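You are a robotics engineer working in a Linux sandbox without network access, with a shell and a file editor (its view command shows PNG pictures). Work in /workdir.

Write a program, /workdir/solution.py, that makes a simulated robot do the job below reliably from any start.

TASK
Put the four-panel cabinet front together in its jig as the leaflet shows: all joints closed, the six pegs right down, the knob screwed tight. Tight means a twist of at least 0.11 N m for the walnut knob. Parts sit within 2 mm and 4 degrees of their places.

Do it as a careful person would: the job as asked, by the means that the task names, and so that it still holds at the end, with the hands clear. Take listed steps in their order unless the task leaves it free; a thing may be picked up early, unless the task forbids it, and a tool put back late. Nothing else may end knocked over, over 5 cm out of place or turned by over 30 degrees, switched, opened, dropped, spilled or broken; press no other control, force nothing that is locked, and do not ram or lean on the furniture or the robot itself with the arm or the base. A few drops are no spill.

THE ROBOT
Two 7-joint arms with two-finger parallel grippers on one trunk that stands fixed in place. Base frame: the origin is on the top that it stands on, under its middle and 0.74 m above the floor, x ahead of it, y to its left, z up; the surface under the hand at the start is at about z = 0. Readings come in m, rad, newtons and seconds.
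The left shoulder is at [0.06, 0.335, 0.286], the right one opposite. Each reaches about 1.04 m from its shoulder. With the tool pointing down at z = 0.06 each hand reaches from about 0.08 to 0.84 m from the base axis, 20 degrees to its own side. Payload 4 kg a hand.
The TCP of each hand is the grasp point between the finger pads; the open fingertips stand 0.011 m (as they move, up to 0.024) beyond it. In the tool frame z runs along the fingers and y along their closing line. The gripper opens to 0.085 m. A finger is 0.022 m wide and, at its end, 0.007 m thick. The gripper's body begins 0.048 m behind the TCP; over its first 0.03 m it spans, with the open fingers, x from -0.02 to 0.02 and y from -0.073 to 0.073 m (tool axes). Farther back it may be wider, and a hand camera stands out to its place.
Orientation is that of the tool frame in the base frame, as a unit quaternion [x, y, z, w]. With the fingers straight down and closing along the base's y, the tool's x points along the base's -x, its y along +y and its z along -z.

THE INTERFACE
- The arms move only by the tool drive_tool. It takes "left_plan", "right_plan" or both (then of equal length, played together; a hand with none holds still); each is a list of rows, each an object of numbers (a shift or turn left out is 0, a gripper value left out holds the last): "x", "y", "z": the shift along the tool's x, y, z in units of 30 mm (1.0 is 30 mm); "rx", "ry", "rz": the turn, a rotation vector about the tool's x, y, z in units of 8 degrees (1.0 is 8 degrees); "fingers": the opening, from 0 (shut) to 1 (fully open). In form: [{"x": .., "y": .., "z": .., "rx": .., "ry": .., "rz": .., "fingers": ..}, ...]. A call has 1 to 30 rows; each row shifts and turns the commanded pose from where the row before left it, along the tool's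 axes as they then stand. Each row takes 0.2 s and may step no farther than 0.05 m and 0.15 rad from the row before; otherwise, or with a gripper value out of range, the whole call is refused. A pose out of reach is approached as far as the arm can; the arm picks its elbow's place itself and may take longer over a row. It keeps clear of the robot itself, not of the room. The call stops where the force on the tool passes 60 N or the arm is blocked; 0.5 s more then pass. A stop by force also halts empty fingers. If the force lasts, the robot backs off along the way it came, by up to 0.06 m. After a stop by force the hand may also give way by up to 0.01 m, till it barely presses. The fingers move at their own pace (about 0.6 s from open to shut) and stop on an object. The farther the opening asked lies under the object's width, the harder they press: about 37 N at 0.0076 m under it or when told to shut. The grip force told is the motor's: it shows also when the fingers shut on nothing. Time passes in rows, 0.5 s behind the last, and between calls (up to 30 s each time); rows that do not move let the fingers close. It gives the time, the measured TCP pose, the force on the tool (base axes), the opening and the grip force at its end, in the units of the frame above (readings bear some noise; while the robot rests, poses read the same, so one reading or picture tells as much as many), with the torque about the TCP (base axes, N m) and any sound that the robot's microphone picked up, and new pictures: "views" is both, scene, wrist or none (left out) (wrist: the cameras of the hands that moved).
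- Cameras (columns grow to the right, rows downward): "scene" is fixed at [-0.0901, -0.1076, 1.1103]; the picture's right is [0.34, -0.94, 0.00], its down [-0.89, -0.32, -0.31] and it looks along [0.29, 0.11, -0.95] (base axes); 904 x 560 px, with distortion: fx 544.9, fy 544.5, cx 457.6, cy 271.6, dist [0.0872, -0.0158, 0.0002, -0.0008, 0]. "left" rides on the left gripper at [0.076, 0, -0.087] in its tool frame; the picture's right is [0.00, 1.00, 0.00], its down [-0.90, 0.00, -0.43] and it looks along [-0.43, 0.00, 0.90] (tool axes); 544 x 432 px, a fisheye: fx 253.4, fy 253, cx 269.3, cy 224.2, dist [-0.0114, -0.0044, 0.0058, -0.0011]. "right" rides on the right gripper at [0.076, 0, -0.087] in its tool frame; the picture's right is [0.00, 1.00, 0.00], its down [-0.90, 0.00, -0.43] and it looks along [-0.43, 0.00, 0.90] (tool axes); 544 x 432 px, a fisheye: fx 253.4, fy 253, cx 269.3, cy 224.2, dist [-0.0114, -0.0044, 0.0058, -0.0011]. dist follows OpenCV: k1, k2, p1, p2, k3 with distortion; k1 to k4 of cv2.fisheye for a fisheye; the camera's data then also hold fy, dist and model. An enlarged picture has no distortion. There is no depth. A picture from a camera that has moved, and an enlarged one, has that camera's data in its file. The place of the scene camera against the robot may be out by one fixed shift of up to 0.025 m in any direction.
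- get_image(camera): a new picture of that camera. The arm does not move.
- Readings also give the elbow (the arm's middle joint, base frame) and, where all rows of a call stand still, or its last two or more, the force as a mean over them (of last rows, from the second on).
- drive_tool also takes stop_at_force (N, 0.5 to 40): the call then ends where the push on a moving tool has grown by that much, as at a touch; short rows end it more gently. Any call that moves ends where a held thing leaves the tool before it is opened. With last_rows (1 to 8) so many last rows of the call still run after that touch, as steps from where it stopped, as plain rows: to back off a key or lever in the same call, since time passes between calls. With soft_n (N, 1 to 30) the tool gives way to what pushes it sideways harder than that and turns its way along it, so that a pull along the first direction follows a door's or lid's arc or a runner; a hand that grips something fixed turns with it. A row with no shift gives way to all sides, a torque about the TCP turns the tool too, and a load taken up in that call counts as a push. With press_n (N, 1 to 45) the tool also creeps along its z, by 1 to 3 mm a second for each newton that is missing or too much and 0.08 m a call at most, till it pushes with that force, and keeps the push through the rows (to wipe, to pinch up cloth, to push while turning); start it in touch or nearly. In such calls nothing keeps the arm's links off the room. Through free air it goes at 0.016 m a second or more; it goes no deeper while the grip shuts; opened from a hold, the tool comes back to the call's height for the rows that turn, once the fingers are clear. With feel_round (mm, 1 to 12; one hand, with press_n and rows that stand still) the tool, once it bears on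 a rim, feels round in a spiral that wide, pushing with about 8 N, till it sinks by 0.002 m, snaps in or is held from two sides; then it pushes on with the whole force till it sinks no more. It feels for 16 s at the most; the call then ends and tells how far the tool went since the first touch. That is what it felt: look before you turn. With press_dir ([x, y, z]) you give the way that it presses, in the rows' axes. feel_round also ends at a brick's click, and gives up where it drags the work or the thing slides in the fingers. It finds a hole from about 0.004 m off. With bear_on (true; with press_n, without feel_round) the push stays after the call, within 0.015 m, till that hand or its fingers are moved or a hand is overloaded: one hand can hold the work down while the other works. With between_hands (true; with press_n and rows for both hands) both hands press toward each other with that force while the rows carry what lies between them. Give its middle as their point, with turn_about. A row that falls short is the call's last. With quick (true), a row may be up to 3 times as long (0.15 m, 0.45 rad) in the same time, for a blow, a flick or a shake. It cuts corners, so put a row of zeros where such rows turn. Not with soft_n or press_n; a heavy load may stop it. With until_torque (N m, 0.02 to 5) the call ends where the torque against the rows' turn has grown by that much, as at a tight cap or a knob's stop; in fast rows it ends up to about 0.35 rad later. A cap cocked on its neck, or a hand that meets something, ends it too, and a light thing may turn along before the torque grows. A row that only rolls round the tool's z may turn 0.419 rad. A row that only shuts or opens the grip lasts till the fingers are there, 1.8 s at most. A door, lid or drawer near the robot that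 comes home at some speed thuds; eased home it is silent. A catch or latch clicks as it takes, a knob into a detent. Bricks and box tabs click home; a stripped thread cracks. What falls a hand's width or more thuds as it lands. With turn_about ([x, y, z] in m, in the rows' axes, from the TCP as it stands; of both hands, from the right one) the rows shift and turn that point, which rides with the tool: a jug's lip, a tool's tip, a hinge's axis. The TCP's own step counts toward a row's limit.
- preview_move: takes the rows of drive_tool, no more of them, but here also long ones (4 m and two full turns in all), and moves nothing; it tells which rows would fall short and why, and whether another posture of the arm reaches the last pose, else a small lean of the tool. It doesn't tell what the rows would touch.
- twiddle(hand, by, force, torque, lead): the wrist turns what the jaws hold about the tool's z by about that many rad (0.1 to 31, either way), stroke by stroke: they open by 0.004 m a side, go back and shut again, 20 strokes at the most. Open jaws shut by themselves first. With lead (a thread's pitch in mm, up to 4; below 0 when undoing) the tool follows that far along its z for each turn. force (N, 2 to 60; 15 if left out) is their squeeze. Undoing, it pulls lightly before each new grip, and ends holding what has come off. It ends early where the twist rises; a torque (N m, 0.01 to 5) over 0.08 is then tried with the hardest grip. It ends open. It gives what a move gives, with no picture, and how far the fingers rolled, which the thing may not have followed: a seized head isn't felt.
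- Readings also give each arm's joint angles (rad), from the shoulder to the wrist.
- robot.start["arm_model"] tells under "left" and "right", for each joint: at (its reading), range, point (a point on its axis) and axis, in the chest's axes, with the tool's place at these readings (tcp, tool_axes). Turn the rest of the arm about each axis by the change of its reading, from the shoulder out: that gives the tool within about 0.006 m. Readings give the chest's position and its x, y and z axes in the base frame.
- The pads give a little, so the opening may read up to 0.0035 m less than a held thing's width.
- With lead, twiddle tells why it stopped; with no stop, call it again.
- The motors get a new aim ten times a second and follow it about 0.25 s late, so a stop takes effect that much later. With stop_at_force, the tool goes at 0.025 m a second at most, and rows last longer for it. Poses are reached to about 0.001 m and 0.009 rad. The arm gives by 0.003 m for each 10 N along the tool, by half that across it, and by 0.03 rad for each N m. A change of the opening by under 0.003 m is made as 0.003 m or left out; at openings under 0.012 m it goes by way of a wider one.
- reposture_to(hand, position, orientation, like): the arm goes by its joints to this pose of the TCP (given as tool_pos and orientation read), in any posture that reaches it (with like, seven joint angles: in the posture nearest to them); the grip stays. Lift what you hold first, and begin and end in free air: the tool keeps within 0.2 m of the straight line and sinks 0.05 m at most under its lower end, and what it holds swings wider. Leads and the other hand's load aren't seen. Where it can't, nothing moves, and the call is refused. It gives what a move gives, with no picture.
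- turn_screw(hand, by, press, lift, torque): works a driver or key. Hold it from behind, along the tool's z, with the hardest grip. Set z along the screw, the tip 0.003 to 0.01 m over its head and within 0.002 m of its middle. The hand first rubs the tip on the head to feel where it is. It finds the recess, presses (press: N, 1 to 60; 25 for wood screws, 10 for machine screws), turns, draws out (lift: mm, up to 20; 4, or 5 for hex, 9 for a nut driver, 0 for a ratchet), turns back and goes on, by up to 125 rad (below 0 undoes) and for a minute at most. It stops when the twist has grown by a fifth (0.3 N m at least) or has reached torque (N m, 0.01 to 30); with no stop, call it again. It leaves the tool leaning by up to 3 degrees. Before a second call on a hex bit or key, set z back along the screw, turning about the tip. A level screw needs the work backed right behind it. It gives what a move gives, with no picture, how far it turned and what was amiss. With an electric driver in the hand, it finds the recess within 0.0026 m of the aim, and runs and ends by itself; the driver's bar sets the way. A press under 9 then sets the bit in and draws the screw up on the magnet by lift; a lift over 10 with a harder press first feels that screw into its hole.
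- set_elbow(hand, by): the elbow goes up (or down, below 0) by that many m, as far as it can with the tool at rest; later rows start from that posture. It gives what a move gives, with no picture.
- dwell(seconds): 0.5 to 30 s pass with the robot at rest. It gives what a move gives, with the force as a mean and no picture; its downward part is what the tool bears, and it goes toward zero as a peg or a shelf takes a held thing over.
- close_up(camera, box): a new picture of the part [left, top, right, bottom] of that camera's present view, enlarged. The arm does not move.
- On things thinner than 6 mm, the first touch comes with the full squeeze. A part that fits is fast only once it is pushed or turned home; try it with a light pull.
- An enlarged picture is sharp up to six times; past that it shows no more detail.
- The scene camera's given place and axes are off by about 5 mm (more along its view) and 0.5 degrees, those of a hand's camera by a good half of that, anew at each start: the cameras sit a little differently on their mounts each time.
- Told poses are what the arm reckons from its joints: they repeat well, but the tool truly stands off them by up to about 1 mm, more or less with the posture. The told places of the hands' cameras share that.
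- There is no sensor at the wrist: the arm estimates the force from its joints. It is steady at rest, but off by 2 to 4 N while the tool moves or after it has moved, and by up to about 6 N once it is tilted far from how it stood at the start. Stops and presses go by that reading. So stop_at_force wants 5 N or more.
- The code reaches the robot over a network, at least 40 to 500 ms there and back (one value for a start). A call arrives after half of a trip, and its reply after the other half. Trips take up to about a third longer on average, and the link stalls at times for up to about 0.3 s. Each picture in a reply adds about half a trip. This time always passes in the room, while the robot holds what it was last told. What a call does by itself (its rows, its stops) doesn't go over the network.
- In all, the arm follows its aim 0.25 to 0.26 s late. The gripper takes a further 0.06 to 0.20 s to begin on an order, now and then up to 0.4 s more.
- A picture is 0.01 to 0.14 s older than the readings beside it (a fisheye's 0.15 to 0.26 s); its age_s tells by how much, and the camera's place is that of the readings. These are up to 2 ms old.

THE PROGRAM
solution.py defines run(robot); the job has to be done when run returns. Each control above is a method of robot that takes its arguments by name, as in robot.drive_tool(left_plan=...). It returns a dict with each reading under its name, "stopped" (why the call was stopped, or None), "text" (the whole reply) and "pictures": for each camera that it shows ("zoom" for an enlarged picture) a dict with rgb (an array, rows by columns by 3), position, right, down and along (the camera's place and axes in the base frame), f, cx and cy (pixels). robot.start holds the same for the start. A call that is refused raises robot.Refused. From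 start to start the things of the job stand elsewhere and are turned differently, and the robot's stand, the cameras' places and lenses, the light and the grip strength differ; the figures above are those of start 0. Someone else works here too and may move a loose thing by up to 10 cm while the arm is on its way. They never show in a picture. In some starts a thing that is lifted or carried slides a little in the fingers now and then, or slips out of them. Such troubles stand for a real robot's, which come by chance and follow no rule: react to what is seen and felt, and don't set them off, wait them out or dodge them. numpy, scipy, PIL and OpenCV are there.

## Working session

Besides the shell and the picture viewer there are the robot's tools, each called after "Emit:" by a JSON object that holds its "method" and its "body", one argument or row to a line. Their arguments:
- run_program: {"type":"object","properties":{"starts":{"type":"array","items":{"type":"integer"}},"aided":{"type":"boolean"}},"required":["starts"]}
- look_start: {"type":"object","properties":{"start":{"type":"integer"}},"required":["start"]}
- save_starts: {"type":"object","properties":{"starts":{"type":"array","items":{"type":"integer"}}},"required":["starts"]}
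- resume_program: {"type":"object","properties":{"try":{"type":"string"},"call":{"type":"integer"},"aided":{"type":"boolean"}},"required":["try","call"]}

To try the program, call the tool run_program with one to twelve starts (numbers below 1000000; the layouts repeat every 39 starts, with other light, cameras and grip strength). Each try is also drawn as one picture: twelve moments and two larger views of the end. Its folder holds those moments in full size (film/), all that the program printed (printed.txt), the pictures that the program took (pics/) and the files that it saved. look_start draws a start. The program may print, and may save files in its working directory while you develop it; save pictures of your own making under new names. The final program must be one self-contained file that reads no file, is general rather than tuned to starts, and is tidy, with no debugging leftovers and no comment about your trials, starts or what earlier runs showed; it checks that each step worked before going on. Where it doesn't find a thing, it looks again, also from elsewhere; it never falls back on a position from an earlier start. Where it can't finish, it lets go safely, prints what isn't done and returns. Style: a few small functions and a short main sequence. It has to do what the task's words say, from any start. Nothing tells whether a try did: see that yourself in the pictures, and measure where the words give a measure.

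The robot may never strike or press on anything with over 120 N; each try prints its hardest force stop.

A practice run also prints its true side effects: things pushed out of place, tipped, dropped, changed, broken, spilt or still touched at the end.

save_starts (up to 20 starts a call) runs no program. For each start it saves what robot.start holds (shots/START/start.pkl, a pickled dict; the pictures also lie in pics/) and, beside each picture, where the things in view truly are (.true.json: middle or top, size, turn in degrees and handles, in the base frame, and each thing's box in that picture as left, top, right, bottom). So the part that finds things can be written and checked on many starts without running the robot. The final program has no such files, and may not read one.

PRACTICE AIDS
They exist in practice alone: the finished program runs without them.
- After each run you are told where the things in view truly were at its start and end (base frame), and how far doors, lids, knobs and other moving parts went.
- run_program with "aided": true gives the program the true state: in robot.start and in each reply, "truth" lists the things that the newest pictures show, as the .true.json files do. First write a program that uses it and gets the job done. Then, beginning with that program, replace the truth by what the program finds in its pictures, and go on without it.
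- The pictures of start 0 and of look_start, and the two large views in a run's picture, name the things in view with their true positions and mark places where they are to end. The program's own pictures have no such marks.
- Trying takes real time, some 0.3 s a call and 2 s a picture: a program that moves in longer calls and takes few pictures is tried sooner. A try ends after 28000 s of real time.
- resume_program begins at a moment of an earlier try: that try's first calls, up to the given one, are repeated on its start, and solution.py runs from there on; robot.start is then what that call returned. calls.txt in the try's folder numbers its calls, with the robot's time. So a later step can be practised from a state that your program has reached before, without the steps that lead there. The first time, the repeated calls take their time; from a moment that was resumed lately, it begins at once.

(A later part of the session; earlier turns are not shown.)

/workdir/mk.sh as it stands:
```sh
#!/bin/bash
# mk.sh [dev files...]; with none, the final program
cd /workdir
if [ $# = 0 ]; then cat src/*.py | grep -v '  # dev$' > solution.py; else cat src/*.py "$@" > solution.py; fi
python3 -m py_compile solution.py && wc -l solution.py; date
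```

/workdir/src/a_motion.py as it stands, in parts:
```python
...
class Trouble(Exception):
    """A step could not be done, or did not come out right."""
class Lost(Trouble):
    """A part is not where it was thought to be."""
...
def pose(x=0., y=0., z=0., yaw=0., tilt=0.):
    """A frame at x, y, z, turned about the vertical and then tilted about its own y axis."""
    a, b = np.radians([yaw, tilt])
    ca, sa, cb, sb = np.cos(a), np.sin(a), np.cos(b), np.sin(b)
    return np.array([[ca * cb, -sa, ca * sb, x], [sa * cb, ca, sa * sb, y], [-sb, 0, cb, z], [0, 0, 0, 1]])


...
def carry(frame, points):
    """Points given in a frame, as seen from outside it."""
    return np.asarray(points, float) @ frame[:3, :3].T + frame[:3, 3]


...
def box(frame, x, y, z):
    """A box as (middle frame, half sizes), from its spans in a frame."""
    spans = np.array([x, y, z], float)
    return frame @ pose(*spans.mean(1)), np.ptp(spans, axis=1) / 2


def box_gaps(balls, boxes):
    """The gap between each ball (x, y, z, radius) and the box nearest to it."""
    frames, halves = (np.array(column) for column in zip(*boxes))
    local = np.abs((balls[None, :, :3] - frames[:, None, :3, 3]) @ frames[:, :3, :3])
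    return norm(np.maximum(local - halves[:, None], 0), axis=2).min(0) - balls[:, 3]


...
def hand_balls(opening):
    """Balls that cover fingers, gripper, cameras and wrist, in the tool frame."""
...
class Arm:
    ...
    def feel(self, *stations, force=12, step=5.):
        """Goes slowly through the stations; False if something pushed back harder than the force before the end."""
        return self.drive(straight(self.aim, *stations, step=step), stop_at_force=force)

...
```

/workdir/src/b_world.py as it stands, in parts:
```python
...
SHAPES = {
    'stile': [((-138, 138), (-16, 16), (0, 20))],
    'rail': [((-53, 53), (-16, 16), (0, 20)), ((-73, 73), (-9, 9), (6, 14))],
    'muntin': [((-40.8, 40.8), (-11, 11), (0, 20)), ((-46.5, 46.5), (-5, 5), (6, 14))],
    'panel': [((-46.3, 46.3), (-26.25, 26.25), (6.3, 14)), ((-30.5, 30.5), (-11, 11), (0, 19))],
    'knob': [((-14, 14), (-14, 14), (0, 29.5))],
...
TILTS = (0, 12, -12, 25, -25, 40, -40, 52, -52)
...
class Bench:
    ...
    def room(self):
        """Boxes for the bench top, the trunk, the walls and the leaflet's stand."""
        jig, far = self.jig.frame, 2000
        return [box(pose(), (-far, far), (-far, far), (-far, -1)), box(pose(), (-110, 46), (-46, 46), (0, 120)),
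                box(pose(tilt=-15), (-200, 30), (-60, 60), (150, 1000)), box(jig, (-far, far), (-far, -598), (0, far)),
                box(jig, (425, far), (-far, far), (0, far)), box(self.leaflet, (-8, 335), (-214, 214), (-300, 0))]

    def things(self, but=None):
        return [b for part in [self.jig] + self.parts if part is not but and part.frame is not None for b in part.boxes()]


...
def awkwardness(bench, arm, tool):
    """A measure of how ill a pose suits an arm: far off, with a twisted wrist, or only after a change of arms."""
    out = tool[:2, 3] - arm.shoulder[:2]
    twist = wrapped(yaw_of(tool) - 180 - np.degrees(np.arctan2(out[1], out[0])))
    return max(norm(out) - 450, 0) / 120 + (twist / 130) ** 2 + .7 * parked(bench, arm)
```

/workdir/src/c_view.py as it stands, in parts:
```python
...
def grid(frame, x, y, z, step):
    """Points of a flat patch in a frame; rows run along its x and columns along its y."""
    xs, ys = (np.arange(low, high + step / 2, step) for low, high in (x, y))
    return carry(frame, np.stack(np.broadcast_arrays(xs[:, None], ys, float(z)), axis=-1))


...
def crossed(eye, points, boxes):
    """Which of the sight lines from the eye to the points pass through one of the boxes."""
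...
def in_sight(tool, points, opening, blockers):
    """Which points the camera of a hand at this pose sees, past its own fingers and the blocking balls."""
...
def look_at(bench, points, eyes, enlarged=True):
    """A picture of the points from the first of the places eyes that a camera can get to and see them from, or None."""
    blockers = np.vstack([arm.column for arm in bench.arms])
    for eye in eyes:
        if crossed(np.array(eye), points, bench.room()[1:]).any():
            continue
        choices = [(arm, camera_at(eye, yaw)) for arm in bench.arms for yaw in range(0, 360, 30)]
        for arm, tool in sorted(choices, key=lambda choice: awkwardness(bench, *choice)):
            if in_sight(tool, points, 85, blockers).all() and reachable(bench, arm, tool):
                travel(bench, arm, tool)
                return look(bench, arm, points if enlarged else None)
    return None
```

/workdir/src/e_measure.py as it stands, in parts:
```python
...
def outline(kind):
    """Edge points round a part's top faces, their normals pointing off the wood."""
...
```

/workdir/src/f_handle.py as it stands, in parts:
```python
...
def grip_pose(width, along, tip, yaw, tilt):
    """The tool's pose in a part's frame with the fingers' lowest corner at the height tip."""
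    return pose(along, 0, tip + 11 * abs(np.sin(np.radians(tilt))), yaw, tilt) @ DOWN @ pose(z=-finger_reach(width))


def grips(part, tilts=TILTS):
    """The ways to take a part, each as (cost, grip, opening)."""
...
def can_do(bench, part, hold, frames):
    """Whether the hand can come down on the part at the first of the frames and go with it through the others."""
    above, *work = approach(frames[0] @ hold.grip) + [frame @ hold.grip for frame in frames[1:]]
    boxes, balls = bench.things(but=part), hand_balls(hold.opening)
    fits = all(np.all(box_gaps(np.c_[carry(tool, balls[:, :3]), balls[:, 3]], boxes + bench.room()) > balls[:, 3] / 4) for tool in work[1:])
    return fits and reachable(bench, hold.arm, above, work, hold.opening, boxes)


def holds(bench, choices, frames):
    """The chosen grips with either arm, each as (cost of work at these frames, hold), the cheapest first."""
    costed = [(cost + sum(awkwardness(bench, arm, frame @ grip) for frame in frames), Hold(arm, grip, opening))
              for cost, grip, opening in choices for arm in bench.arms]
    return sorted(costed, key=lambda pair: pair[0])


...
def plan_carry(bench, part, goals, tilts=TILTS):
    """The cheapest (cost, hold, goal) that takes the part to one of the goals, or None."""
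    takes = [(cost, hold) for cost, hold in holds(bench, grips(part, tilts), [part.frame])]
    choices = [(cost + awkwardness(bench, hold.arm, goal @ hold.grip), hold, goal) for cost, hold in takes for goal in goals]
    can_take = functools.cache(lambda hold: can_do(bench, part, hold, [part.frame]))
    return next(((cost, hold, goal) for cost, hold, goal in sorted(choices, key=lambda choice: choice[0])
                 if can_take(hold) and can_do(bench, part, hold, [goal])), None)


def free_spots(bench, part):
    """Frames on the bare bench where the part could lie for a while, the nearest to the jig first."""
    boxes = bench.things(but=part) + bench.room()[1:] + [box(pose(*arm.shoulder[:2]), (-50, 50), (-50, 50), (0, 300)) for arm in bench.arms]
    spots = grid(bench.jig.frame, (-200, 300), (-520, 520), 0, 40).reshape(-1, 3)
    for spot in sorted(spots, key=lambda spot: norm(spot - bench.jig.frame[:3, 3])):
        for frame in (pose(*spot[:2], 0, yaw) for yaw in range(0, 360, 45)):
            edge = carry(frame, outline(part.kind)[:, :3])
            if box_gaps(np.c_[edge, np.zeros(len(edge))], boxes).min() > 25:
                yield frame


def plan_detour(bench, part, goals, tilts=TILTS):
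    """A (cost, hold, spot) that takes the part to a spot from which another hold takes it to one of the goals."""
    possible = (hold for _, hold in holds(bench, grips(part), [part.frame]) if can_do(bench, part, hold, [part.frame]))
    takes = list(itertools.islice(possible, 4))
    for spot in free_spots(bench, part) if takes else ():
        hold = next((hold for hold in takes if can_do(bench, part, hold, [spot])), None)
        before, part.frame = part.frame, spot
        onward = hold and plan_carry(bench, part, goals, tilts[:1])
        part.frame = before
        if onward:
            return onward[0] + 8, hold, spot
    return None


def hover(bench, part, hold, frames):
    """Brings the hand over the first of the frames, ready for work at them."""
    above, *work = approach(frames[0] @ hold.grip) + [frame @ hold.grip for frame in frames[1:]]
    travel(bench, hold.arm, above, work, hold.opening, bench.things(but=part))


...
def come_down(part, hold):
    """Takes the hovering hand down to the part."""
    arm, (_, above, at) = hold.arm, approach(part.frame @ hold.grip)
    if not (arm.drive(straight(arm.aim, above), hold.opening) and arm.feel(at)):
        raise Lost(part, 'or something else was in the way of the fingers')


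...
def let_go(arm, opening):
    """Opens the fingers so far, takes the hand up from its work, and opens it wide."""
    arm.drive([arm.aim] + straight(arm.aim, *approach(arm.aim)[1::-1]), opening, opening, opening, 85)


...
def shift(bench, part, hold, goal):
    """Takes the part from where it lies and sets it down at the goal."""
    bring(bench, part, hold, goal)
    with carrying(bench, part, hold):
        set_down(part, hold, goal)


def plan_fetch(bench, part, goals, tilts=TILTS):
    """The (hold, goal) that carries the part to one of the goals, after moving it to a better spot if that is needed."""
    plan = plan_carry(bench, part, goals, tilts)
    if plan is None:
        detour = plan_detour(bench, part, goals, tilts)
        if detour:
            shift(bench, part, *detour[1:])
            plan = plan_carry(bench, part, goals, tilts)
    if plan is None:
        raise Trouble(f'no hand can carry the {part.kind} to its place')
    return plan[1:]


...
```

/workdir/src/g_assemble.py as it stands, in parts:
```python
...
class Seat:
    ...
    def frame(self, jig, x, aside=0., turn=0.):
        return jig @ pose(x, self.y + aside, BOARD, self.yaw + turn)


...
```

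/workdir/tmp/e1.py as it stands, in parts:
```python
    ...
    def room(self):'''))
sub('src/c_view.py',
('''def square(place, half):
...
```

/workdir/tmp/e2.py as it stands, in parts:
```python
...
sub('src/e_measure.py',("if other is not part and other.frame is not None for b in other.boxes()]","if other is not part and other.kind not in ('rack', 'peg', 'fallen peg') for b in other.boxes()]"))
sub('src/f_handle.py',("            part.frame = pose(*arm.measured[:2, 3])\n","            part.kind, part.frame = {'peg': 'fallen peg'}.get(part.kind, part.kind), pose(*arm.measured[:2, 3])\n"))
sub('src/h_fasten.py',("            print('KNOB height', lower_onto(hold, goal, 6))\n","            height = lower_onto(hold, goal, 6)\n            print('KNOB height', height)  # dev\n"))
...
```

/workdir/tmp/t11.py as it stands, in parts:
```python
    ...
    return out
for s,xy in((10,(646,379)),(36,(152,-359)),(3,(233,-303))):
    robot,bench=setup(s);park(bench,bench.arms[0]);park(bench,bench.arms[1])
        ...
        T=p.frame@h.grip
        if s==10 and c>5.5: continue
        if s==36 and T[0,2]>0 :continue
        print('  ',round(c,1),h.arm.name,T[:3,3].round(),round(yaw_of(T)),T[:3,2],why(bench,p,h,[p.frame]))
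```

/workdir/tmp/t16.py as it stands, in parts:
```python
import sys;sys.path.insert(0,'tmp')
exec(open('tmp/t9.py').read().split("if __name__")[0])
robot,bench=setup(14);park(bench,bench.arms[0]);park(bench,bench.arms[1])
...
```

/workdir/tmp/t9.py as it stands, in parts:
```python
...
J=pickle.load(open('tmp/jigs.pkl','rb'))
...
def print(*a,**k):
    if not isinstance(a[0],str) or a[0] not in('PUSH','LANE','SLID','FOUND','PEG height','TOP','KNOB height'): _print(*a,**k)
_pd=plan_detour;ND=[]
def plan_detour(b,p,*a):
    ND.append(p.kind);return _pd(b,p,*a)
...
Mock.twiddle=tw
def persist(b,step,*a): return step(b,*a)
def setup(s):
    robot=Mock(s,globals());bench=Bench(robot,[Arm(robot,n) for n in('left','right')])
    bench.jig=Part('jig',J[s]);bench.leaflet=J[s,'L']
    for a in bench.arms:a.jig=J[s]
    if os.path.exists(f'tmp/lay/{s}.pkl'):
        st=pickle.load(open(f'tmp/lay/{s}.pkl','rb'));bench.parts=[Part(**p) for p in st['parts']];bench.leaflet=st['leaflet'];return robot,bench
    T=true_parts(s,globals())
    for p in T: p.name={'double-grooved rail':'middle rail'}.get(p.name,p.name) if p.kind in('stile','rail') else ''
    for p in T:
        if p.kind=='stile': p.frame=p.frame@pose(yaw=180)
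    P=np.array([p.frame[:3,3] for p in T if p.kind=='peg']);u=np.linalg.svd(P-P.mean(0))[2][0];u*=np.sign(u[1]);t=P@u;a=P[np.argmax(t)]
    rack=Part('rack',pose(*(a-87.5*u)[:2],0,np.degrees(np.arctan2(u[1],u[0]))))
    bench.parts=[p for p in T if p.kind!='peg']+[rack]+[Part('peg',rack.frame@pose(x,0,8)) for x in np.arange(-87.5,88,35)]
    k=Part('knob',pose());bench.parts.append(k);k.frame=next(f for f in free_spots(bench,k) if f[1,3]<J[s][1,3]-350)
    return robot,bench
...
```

View /workdir/tmp/a.jpg

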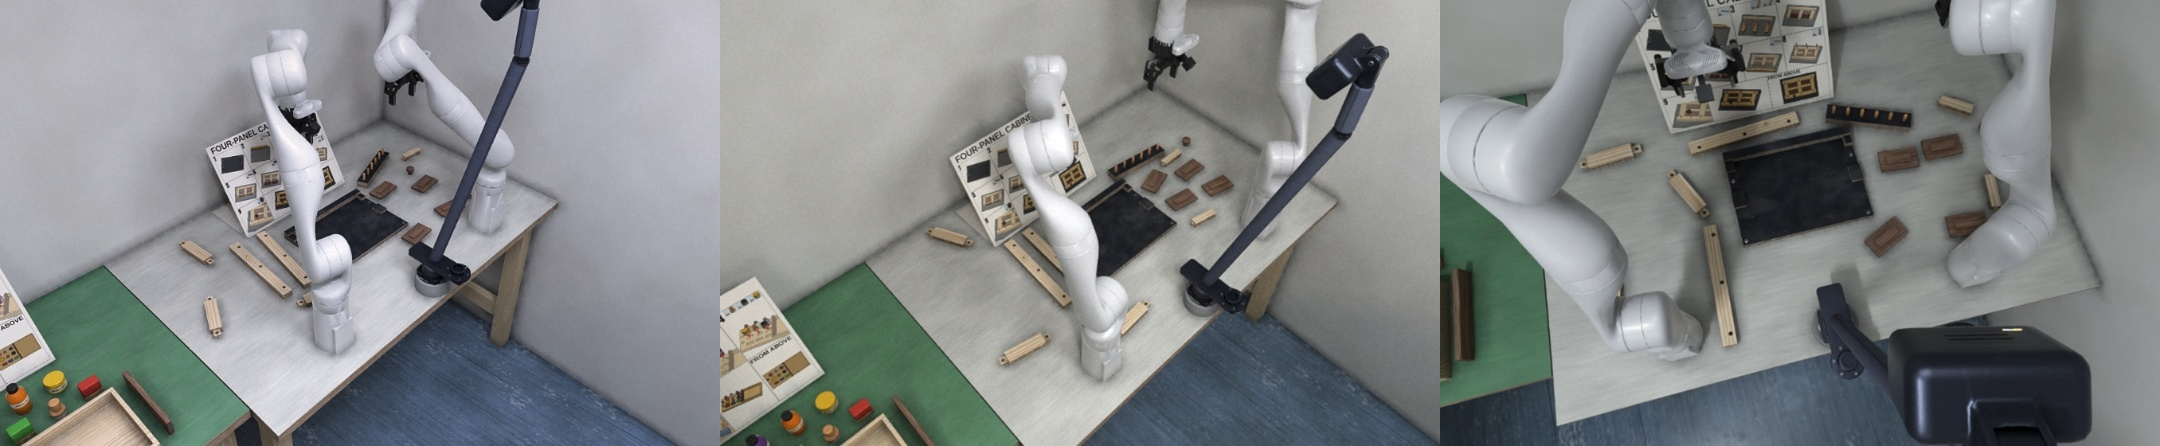

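```bash
cd /workdir && sed -i 's/for s,xy in((10,(646,379)),(36,(152,-359)),(3,(233,-303)))/for s,xy in((10,(646,379)),(36,(152,-359)))/; s/if s==10 and c>5.5/if s==10 and c>4.6/; s/if s==36 and T\[0,2\]>0 :continue/if s==36 and (c>9 or abs(T[2,2])>.8):continue/' tmp/t11.py && python3 tmp/t11.py | cut -c1-230
```

```text
10 rail [531.  92.   7.] [('rail', array([646., 379.]))]
   1.9 left [646. 379.  27.] -152 [-0. -0. -1.] hand ball 25 box 4 at [1526.    0. 1000.] -11.9
   2.0 left [646. 379.  35.] -152 [-0. -0. -1.] hand ball 25 box 4 at [1526.    0. 1000.] -11.9
   2.3 left [628. 370.  27.] -152 [-0. -0. -1.] hand ball 11 box 5 at [743.  92.  74.] -0.9
   2.4 left [628. 370.  35.] -152 [-0. -0. -1.] hand ball 11 box 5 at [743.  92.  74.] -0.9
   2.6 left [664. 388.  27.] -152 [-0. -0. -1.] hand ball 25 box 4 at [1526.    0. 1000.] -29.5
   2.7 left [612. 361.  27.] -152 [-0. -0. -1.] hand ball 11 box 5 at [743.  92.  74.] -9.3
   2.7 left [664. 388.  35.] -152 [-0. -0. -1.] hand ball 25 box 4 at [1526.    0. 1000.] -29.5
   2.8 left [612. 361.  35.] -152 [-0. -0. -1.] hand ball 11 box 5 at [743.  92.  74.] -9.3
   2.8 left [642. 377.  29.] -152 [ 0.18  0.1  -0.98] ['work ball 21 box 5 -1', 'work ball 21 box 5 -1', 'work ball 21 box 5 -0', 'work ball 21 box 5 -1', 'work ball 21 box 5 -0']
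   2.9 left [650. 381.  29.] -152 [-0.18 -0.1  -0.98] hand ball 27 box 4 at [1526.    0. 1000.] -39.7
   2.9 left [642. 377.  37.] -152 [ 0.18  0.1  -0.98] ['work ball 21 box 5 -1', 'work ball 21 box 5 -1', 'work ball 21 box 5 -0', 'work ball 21 box 5 -1', 'work ball 21 box 5 -0']
   3.0 left [650. 381.  37.] -152 [-0.18 -0.1  -0.98] hand ball 27 box 4 at [1526.    0. 1000.] -39.7
   3.3 left [680. 397.  27.] -152 [-0. -0. -1.] hand ball 27 box 4 at [1526.    0. 1000.] -39.2
   3.3 left [624. 367.  29.] -152 [ 0.18  0.1  -0.98] hand ball 11 box 5 at [743.  92.  74.] -9.3
   3.3 left [646. 379.  27.] 28 [ 0.  0. -1.] hand ball 26 box 5 at [743.  92.  74.] -4.2
   3.3 left [633. 372.  29.] -152 [-0.18 -0.1  -0.98] hand ball 27 box 4 at [1526.    0. 1000.] -22.1
   3.4 left [680. 397.  35.] -152 [-0. -0. -1.] hand ball 27 box 4 at [1526.    0. 1000.] -39.2
   3.4 left [624. 367.  37.] -152 [ 0.18  0.1  -0.98] hand ball 11 box 5 at [743.  92.  74.] -9.3
   3.4 left [646. 379.  35.] 28 [ 0.  0. -1.] hand ball 26 box 5 at [743.  92.  74.] -1.4
   3.4 left [633. 372.  37.] -152 [-0.18 -0.1  -0.98] hand ball 27 box 4 at [1526.    0. 1000.] -22.1
   3.6 left [659. 386.  29.] -152 [ 0.18  0.1  -0.98] hand ball 25 box 4 at [1526.    0. 1000.] -4.5
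   3.6 left [668. 391.  29.] -152 [-0.18 -0.1  -0.98] hand ball 27 box 4 at [1526.    0. 1000.] -40.0
   3.6 left [608. 359.  29.] -152 [ 0.18  0.1  -0.98] hand ball 11 box 5 at [743.  92.  74.] -17.8
   3.7 left [659. 386.  37.] -152 [ 0.18  0.1  -0.98] hand ball 25 box 4 at [1526.    0. 1000.] -4.5
   3.7 left [628. 370.  27.] 28 [ 0.  0. -1.] hand ball 23 box 5 at [743.  92.  74.] -0.9
   3.7 left [617. 363.  29.] -152 [-0.18 -0.1  -0.98] hand ball 27 box 4 at [1526.    0. 1000.] -6.2
   3.7 left [668. 391.  37.] -152 [-0.18 -0.1  -0.98] hand ball 27 box 4 at [1526.    0. 1000.] -40.0
   3.7 left [608. 359.  37.] -152 [ 0.18  0.1  -0.98] hand ball 11 box 5 at [743.  92.  74.] -17.8
   3.8 left [628. 370.  35.] 28 [ 0.  0. -1.] hand ball 23 box 5 at [743.  92.  74.] -0.9
   3.8 left [617. 363.  37.] -152 [-0.18 -0.1  -0.98] hand ball 27 box 4 at [1526.    0. 1000.] -6.2
   3.9 left [637. 374.  30.] -152 [ 0.37  0.2  -0.91] hand ball 11 box 5 at [743.  92.  74.] -8.6
   4.0 left [637. 374.  38.] -152 [ 0.37  0.2  -0.91] hand ball 11 box 5 at [743.  92.  74.] -8.6
   4.0 left [664. 388.  27.] 28 [ 0.  0. -1.] hand ball 26 box 5 at [743.  92.  74.] -3.0
   4.1 left [612. 361.  27.] 28 [ 0.  0. -1.] hand ball 23 box 5 at [743.  92.  74.] -9.3
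   4.1 left [664. 388.  35.] 28 [ 0.  0. -1.] hand ball 26 box 5 at [743.  92.  74.] -1.9
   4.2 left [612. 361.  35.] 28 [ 0.  0. -1.] hand ball 23 box 5 at [743.  92.  74.] -9.3
   4.2 left [675. 395.  29.] -152 [ 0.18  0.1  -0.98] hand ball 25 box 4 at [1526.    0. 1000.] -20.4
   4.3 left [642. 377.  29.] 28 [ 0.18  0.1  -0.98] ['work ball 33 box 5 -1', 'work ball 33 box 5 -0', 'work ball 33 box 5 -0']
   4.3 left [684. 399.  29.] -152 [-0.18 -0.1  -0.98] hand ball 31 box 4 at [1526.    0. 1000.] -47.3
   4.3 left [620. 365.  30.] -152 [ 0.37  0.2  -0.91] hand ball 11 box 5 at [743.  92.  74.] -18.0
   4.3 left [675. 395.  37.] -152 [ 0.18  0.1  -0.98] hand ball 25 box 4 at [1526.    0. 1000.] -20.4
   4.3 left [650. 381.  29.] 28 [-0.18 -0.1  -0.98] hand ball 31 box 4 at [1526.    0. 1000.] -13.7
   4.4 left [642. 377.  37.] 28 [ 0.18  0.1  -0.98] ['work ball 33 box 5 -1', 'work ball 33 box 5 -0', 'work ball 33 box 5 -0']
   4.4 left [684. 399.  37.] -152 [-0.18 -0.1  -0.98] hand ball 31 box 4 at [1526.    0. 1000.] -47.3
   4.4 left [620. 365.  38.] -152 [ 0.37  0.2  -0.91] hand ball 11 box 5 at [743.  92.  74.] -18.0
   4.4 left [650. 381.  37.] 28 [-0.18 -0.1  -0.98] hand ball 31 box 4 at [1526.    0. 1000.] -13.7
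36 panel [563.  68.   7.] [('muntin', array([ 215., -441.])), ('panel', array([ 152., -359.])), ('knob', array([ 273., -360.]))]
   4.5 right [ 153. -346.   26.] 86 [-0.04 -0.64 -0.77] []
   4.8 right [ 151. -372.   26.] -94 [ 0.04  0.64 -0.77] ['nopath', 'nopath', 'nopath']
   5.1 right [ 151. -374.   26.] 86 [-0.04 -0.64 -0.77] []
   5.3 right [ 151. -372.   26.] 86 [ 0.04  0.64 -0.77] ['nopath', 'nopath', 'nopath', 'nopath', 'nopath']
   5.4 right [ 153. -344.   26.] -94 [ 0.04  0.64 -0.77] []
   5.4 right [ 155. -318.   26.] 86 [-0.04 -0.64 -0.77] ['nopath', 'nopath', 'nopath']
   5.5 right [ 153. -343.   25.] 86 [-0.05 -0.79 -0.62] ['nopath', 'nopath', 'nopath', 'nopath']
   5.6 right [ 153. -346.   26.] -94 [-0.04 -0.64 -0.77] []
   5.7 right [ 149. -400.   26.] -94 [ 0.04  0.64 -0.77] hand ball 31 box 3 at [  313. -1299.  1000.] -22.5
   5.8 right [ 151. -375.   25.] -94 [ 0.05  0.79 -0.62] hand ball 31 box 3 at [  313. -1299.  1000.] -35.2
   6.0 right [ 149. -400.   26.] 86 [ 0.04  0.64 -0.77] hand ball 31 box 3 at [  313. -1299.  1000.] -22.5
   6.1 right [ 151. -371.   25.] 86 [-0.05 -0.79 -0.62] ['nopath', 'nopath', 'nopath']
   6.2 right [ 155. -318.   26.] -94 [-0.04 -0.64 -0.77] ['nopath', 'nopath', 'nopath', 'nopath', 'nopath']
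   6.3 right [ 153. -344.   26.] 86 [ 0.04  0.64 -0.77] []
   6.3 right [ 151. -375.   25.] 86 [ 0.05  0.79 -0.62] hand ball 25 box 0 at [    0.     0. -1000.] -6.1
   6.4 right [ 153. -347.   25.] -94 [ 0.05  0.79 -0.62] hand ball 31 box 3 at [  313. -1299.  1000.] -7.3
   6.5 right [ 155. -315.   25.] 86 [-0.05 -0.79 -0.62] ['work own 5', 'work own 5', 'work own 5', 'nopath']
   6.6 right [ 153. -343.   25.] -94 [-0.05 -0.79 -0.62] hand ball 25 box 0 at [    0.     0. -1000.] -6.1
   6.6 right [ 151. -374.   26.] -94 [-0.04 -0.64 -0.77] []
   6.8 right [ 149. -403.   25.] -94 [ 0.05  0.79 -0.62] hand ball 31 box 3 at [  313. -1299.  1000.] -53.8
   7.0 right [ 149. -403.   25.] 86 [ 0.05  0.79 -0.62] hand ball 25 box 0 at [    0.     0. -1000.] -6.1
   7.2 right [ 155. -315.   25.] -94 [-0.05 -0.79 -0.62] hand ball 25 box 0 at [    0.     0. -1000.] -6.1
   7.2 right [ 153. -347.   25.] 86 [ 0.05  0.79 -0.62] hand ball 25 box 0 at [    0.     0. -1000.] -6.1
   7.5 right [ 151. -371.   25.] -94 [-0.05 -0.79 -0.62] hand ball 25 box 0 at [    0.     0. -1000.] -6.1
```

```bash
cd /workdir && cat > tmp/e3.py <<'E'
import sys;sys.path.insert(0,'tmp');from sub import *
sub('src/c_view.py',('''        if crossed(np.array(eye), points, bench.room()[1:]).any():
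            continue
''','''        open_view = ~crossed(np.array(eye), points, bench.room()[1:])
'''),
("if in_sight(tool, points, 85, blockers).all() and","if np.mean(open_view & in_sight(tool, points, 85, blockers)) > .8 and"))
cut('src/f_handle.py','def free_spots','def plan_detour','''def room_round(bench, part, frame):
    """The gap that the part, lying at this frame, would have to all else on the bench."""
    boxes = bench.things(but=part) + bench.room()[1:] + [box(pose(*arm.shoulder[:2]), (-45, 45), (-45, 45), (0, 300)) for arm in bench.arms]
    edge = carry(frame, outline(part.kind)[:, :3])
    return box_gaps(np.c_[edge, np.zeros(len(edge))], boxes).min()


def free_spots(bench, part):
    """Frames on the bare bench where the part could lie for a while, the nearest to the jig first."""
    spots = grid(bench.jig.frame, (-200, 300), (-520, 520), 0, 40).reshape(-1, 3)
    for spot in sorted(spots, key=lambda spot: norm(spot - bench.jig.frame[:3, 3])):
        yield from (frame for frame in (pose(*spot[:2], 0, yaw) for yaw in range(0, 360, 45)) if room_round(bench, part, frame) > 25)


def takes(bench, part, frame):
    """The holds that can take the part if it lies at this frame, the cheapest first."""
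    return (hold for _, hold in holds(bench, grips(part), [frame]) if can_do(bench, part, hold, [frame]))


''')
sub('src/f_handle.py',('''    possible = (hold for _, hold in holds(bench, grips(part), [part.frame]) if can_do(bench, part, hold, [part.frame]))
    takes = list(itertools.islice(possible, 4))
    for spot in free_spots(bench, part) if takes else ():
        hold = next((hold for hold in takes if''','''    possible = list(itertools.islice(takes(bench, part, part.frame), 4))
    for spot in free_spots(bench, part) if possible else ():
        hold = next((hold for hold in possible if'''),
('''    takes = [(cost, hold) for cost, hold in holds(bench, grips(part, tilts), [part.frame])]
    choices = [(cost + awkwardness(bench, hold.arm, goal @ hold.grip), hold, goal) for cost, hold in takes for goal in goals]
''','''    choices = [(cost + awkwardness(bench, hold.arm, goal @ hold.grip), hold, goal)
               for cost, hold in holds(bench, grips(part, tilts), [part.frame]) for goal in goals]
'''),
('''def hover(''','''def plan_nudge(bench, part):
    """A (hold, frame): a push with shut fingers that takes the part to a frame where a hand can grip it."""
    length, width, _ = np.max(SHAPES[part.kind], (0, 2))
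    balls = hand_balls(0)
    for distance, (yaw, back) in itertools.product((40, 80, 120), ((90, width), (270, width), (0, length), (180, length))):
        stages = [part.frame @ pose(*carry(pose(yaw=yaw), (share * distance, 0, 0))) for share in (.33, .67, 1)]
        if min(room_round(bench, part, frame) for frame in stages) < 3 or not any(takes(bench, part, stages[-1])):
            continue
        pushes = [(abs(tilt) / 12, pose(yaw=yaw) @ pose(-back - 20) @ grip_pose(0, 0, 3.5, turn, tilt), 0)
                  for turn in range(0, 360, 30) for tilt in TILTS]
        end = stages[-1] @ pose(*carry(pose(yaw=yaw), (10, 0, 0)))
        for _, hold in holds(bench, pushes, [part.frame]):
            behind = box_gaps(np.c_[carry(part.frame @ hold.grip, balls[:, :3]), balls[:, 3]], part.boxes()).min() > 3
            if behind and can_do(bench, part, hold, [part.frame, end]):
                return hold, end
    raise Trouble(f'no hand can get at the {part.kind}')


def hover('''),
('''def plan_fetch(''','''def nudge(bench, part, hold, end):
    """Shoves the part along the bench; it has to be found again after that."""
    hover(bench, part, hold, [part.frame, end])
    come_down(part, hold)
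    hold.arm.feel(end @ hold.grip)
    let_go(hold.arm, 0)
    part.frame = end
    raise Lost(part, 'had to be pushed within reach')


def plan_fetch('''),
('''        detour = plan_detour(bench, part, goals, tilts)
        if detour:
            shift(bench, part, *detour[1:])
            plan = plan_carry(bench, part, goals, tilts)
''','''        detour = plan_detour(bench, part, goals, tilts)
        if detour is None:
            nudge(bench, part, *plan_nudge(bench, part))
        shift(bench, part, *detour)
        plan = plan_carry(bench, part, goals, tilts)
'''),
("            return onward[0] + 8, hold, spot","            return hold, spot"),
('"""A (cost, hold, spot) that takes','"""A (hold, spot) that takes'))
sub('tmp/t9.py',("def persist(b,step,*a): return step(b,*a)","""def persist(b,step,*a):
    try: return step(b,*a)
    except Lost as e:
        if 'pushed' not in str(e): raise
        print('  nudged to',e.part.frame[:2,3]);return step(b,*a)"""),
("f[1,3]<J[s][1,3]-350)","f[1,3]<J[s][1,3]-350 and f[0,3]>330)"))
E
python3 tmp/e3.py; python3 tmp/t9.py 10 14 36 22
```

```text
  nudged to [622.53 423.15]
10 [313.   0.] clock 906 calls 329 rep 2 12 detours ['rail'] cpu 9.8
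14 [313.   0.] clock 875 calls 322 rep 3 22 detours [] cpu 8.1
  nudged to [ 155.49 -309.12]
36 [313.   0.] clock 875 calls 322 rep 0 0 detours ['panel'] cpu 11.2
22 [ 313. -200.] clock 959 calls 329 rep 6 58 detours [] cpu 8.2
```

```bash
cd /workdir
./mk.sh dev_log.py
```

```text
1485 solution.py
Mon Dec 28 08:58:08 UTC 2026
```

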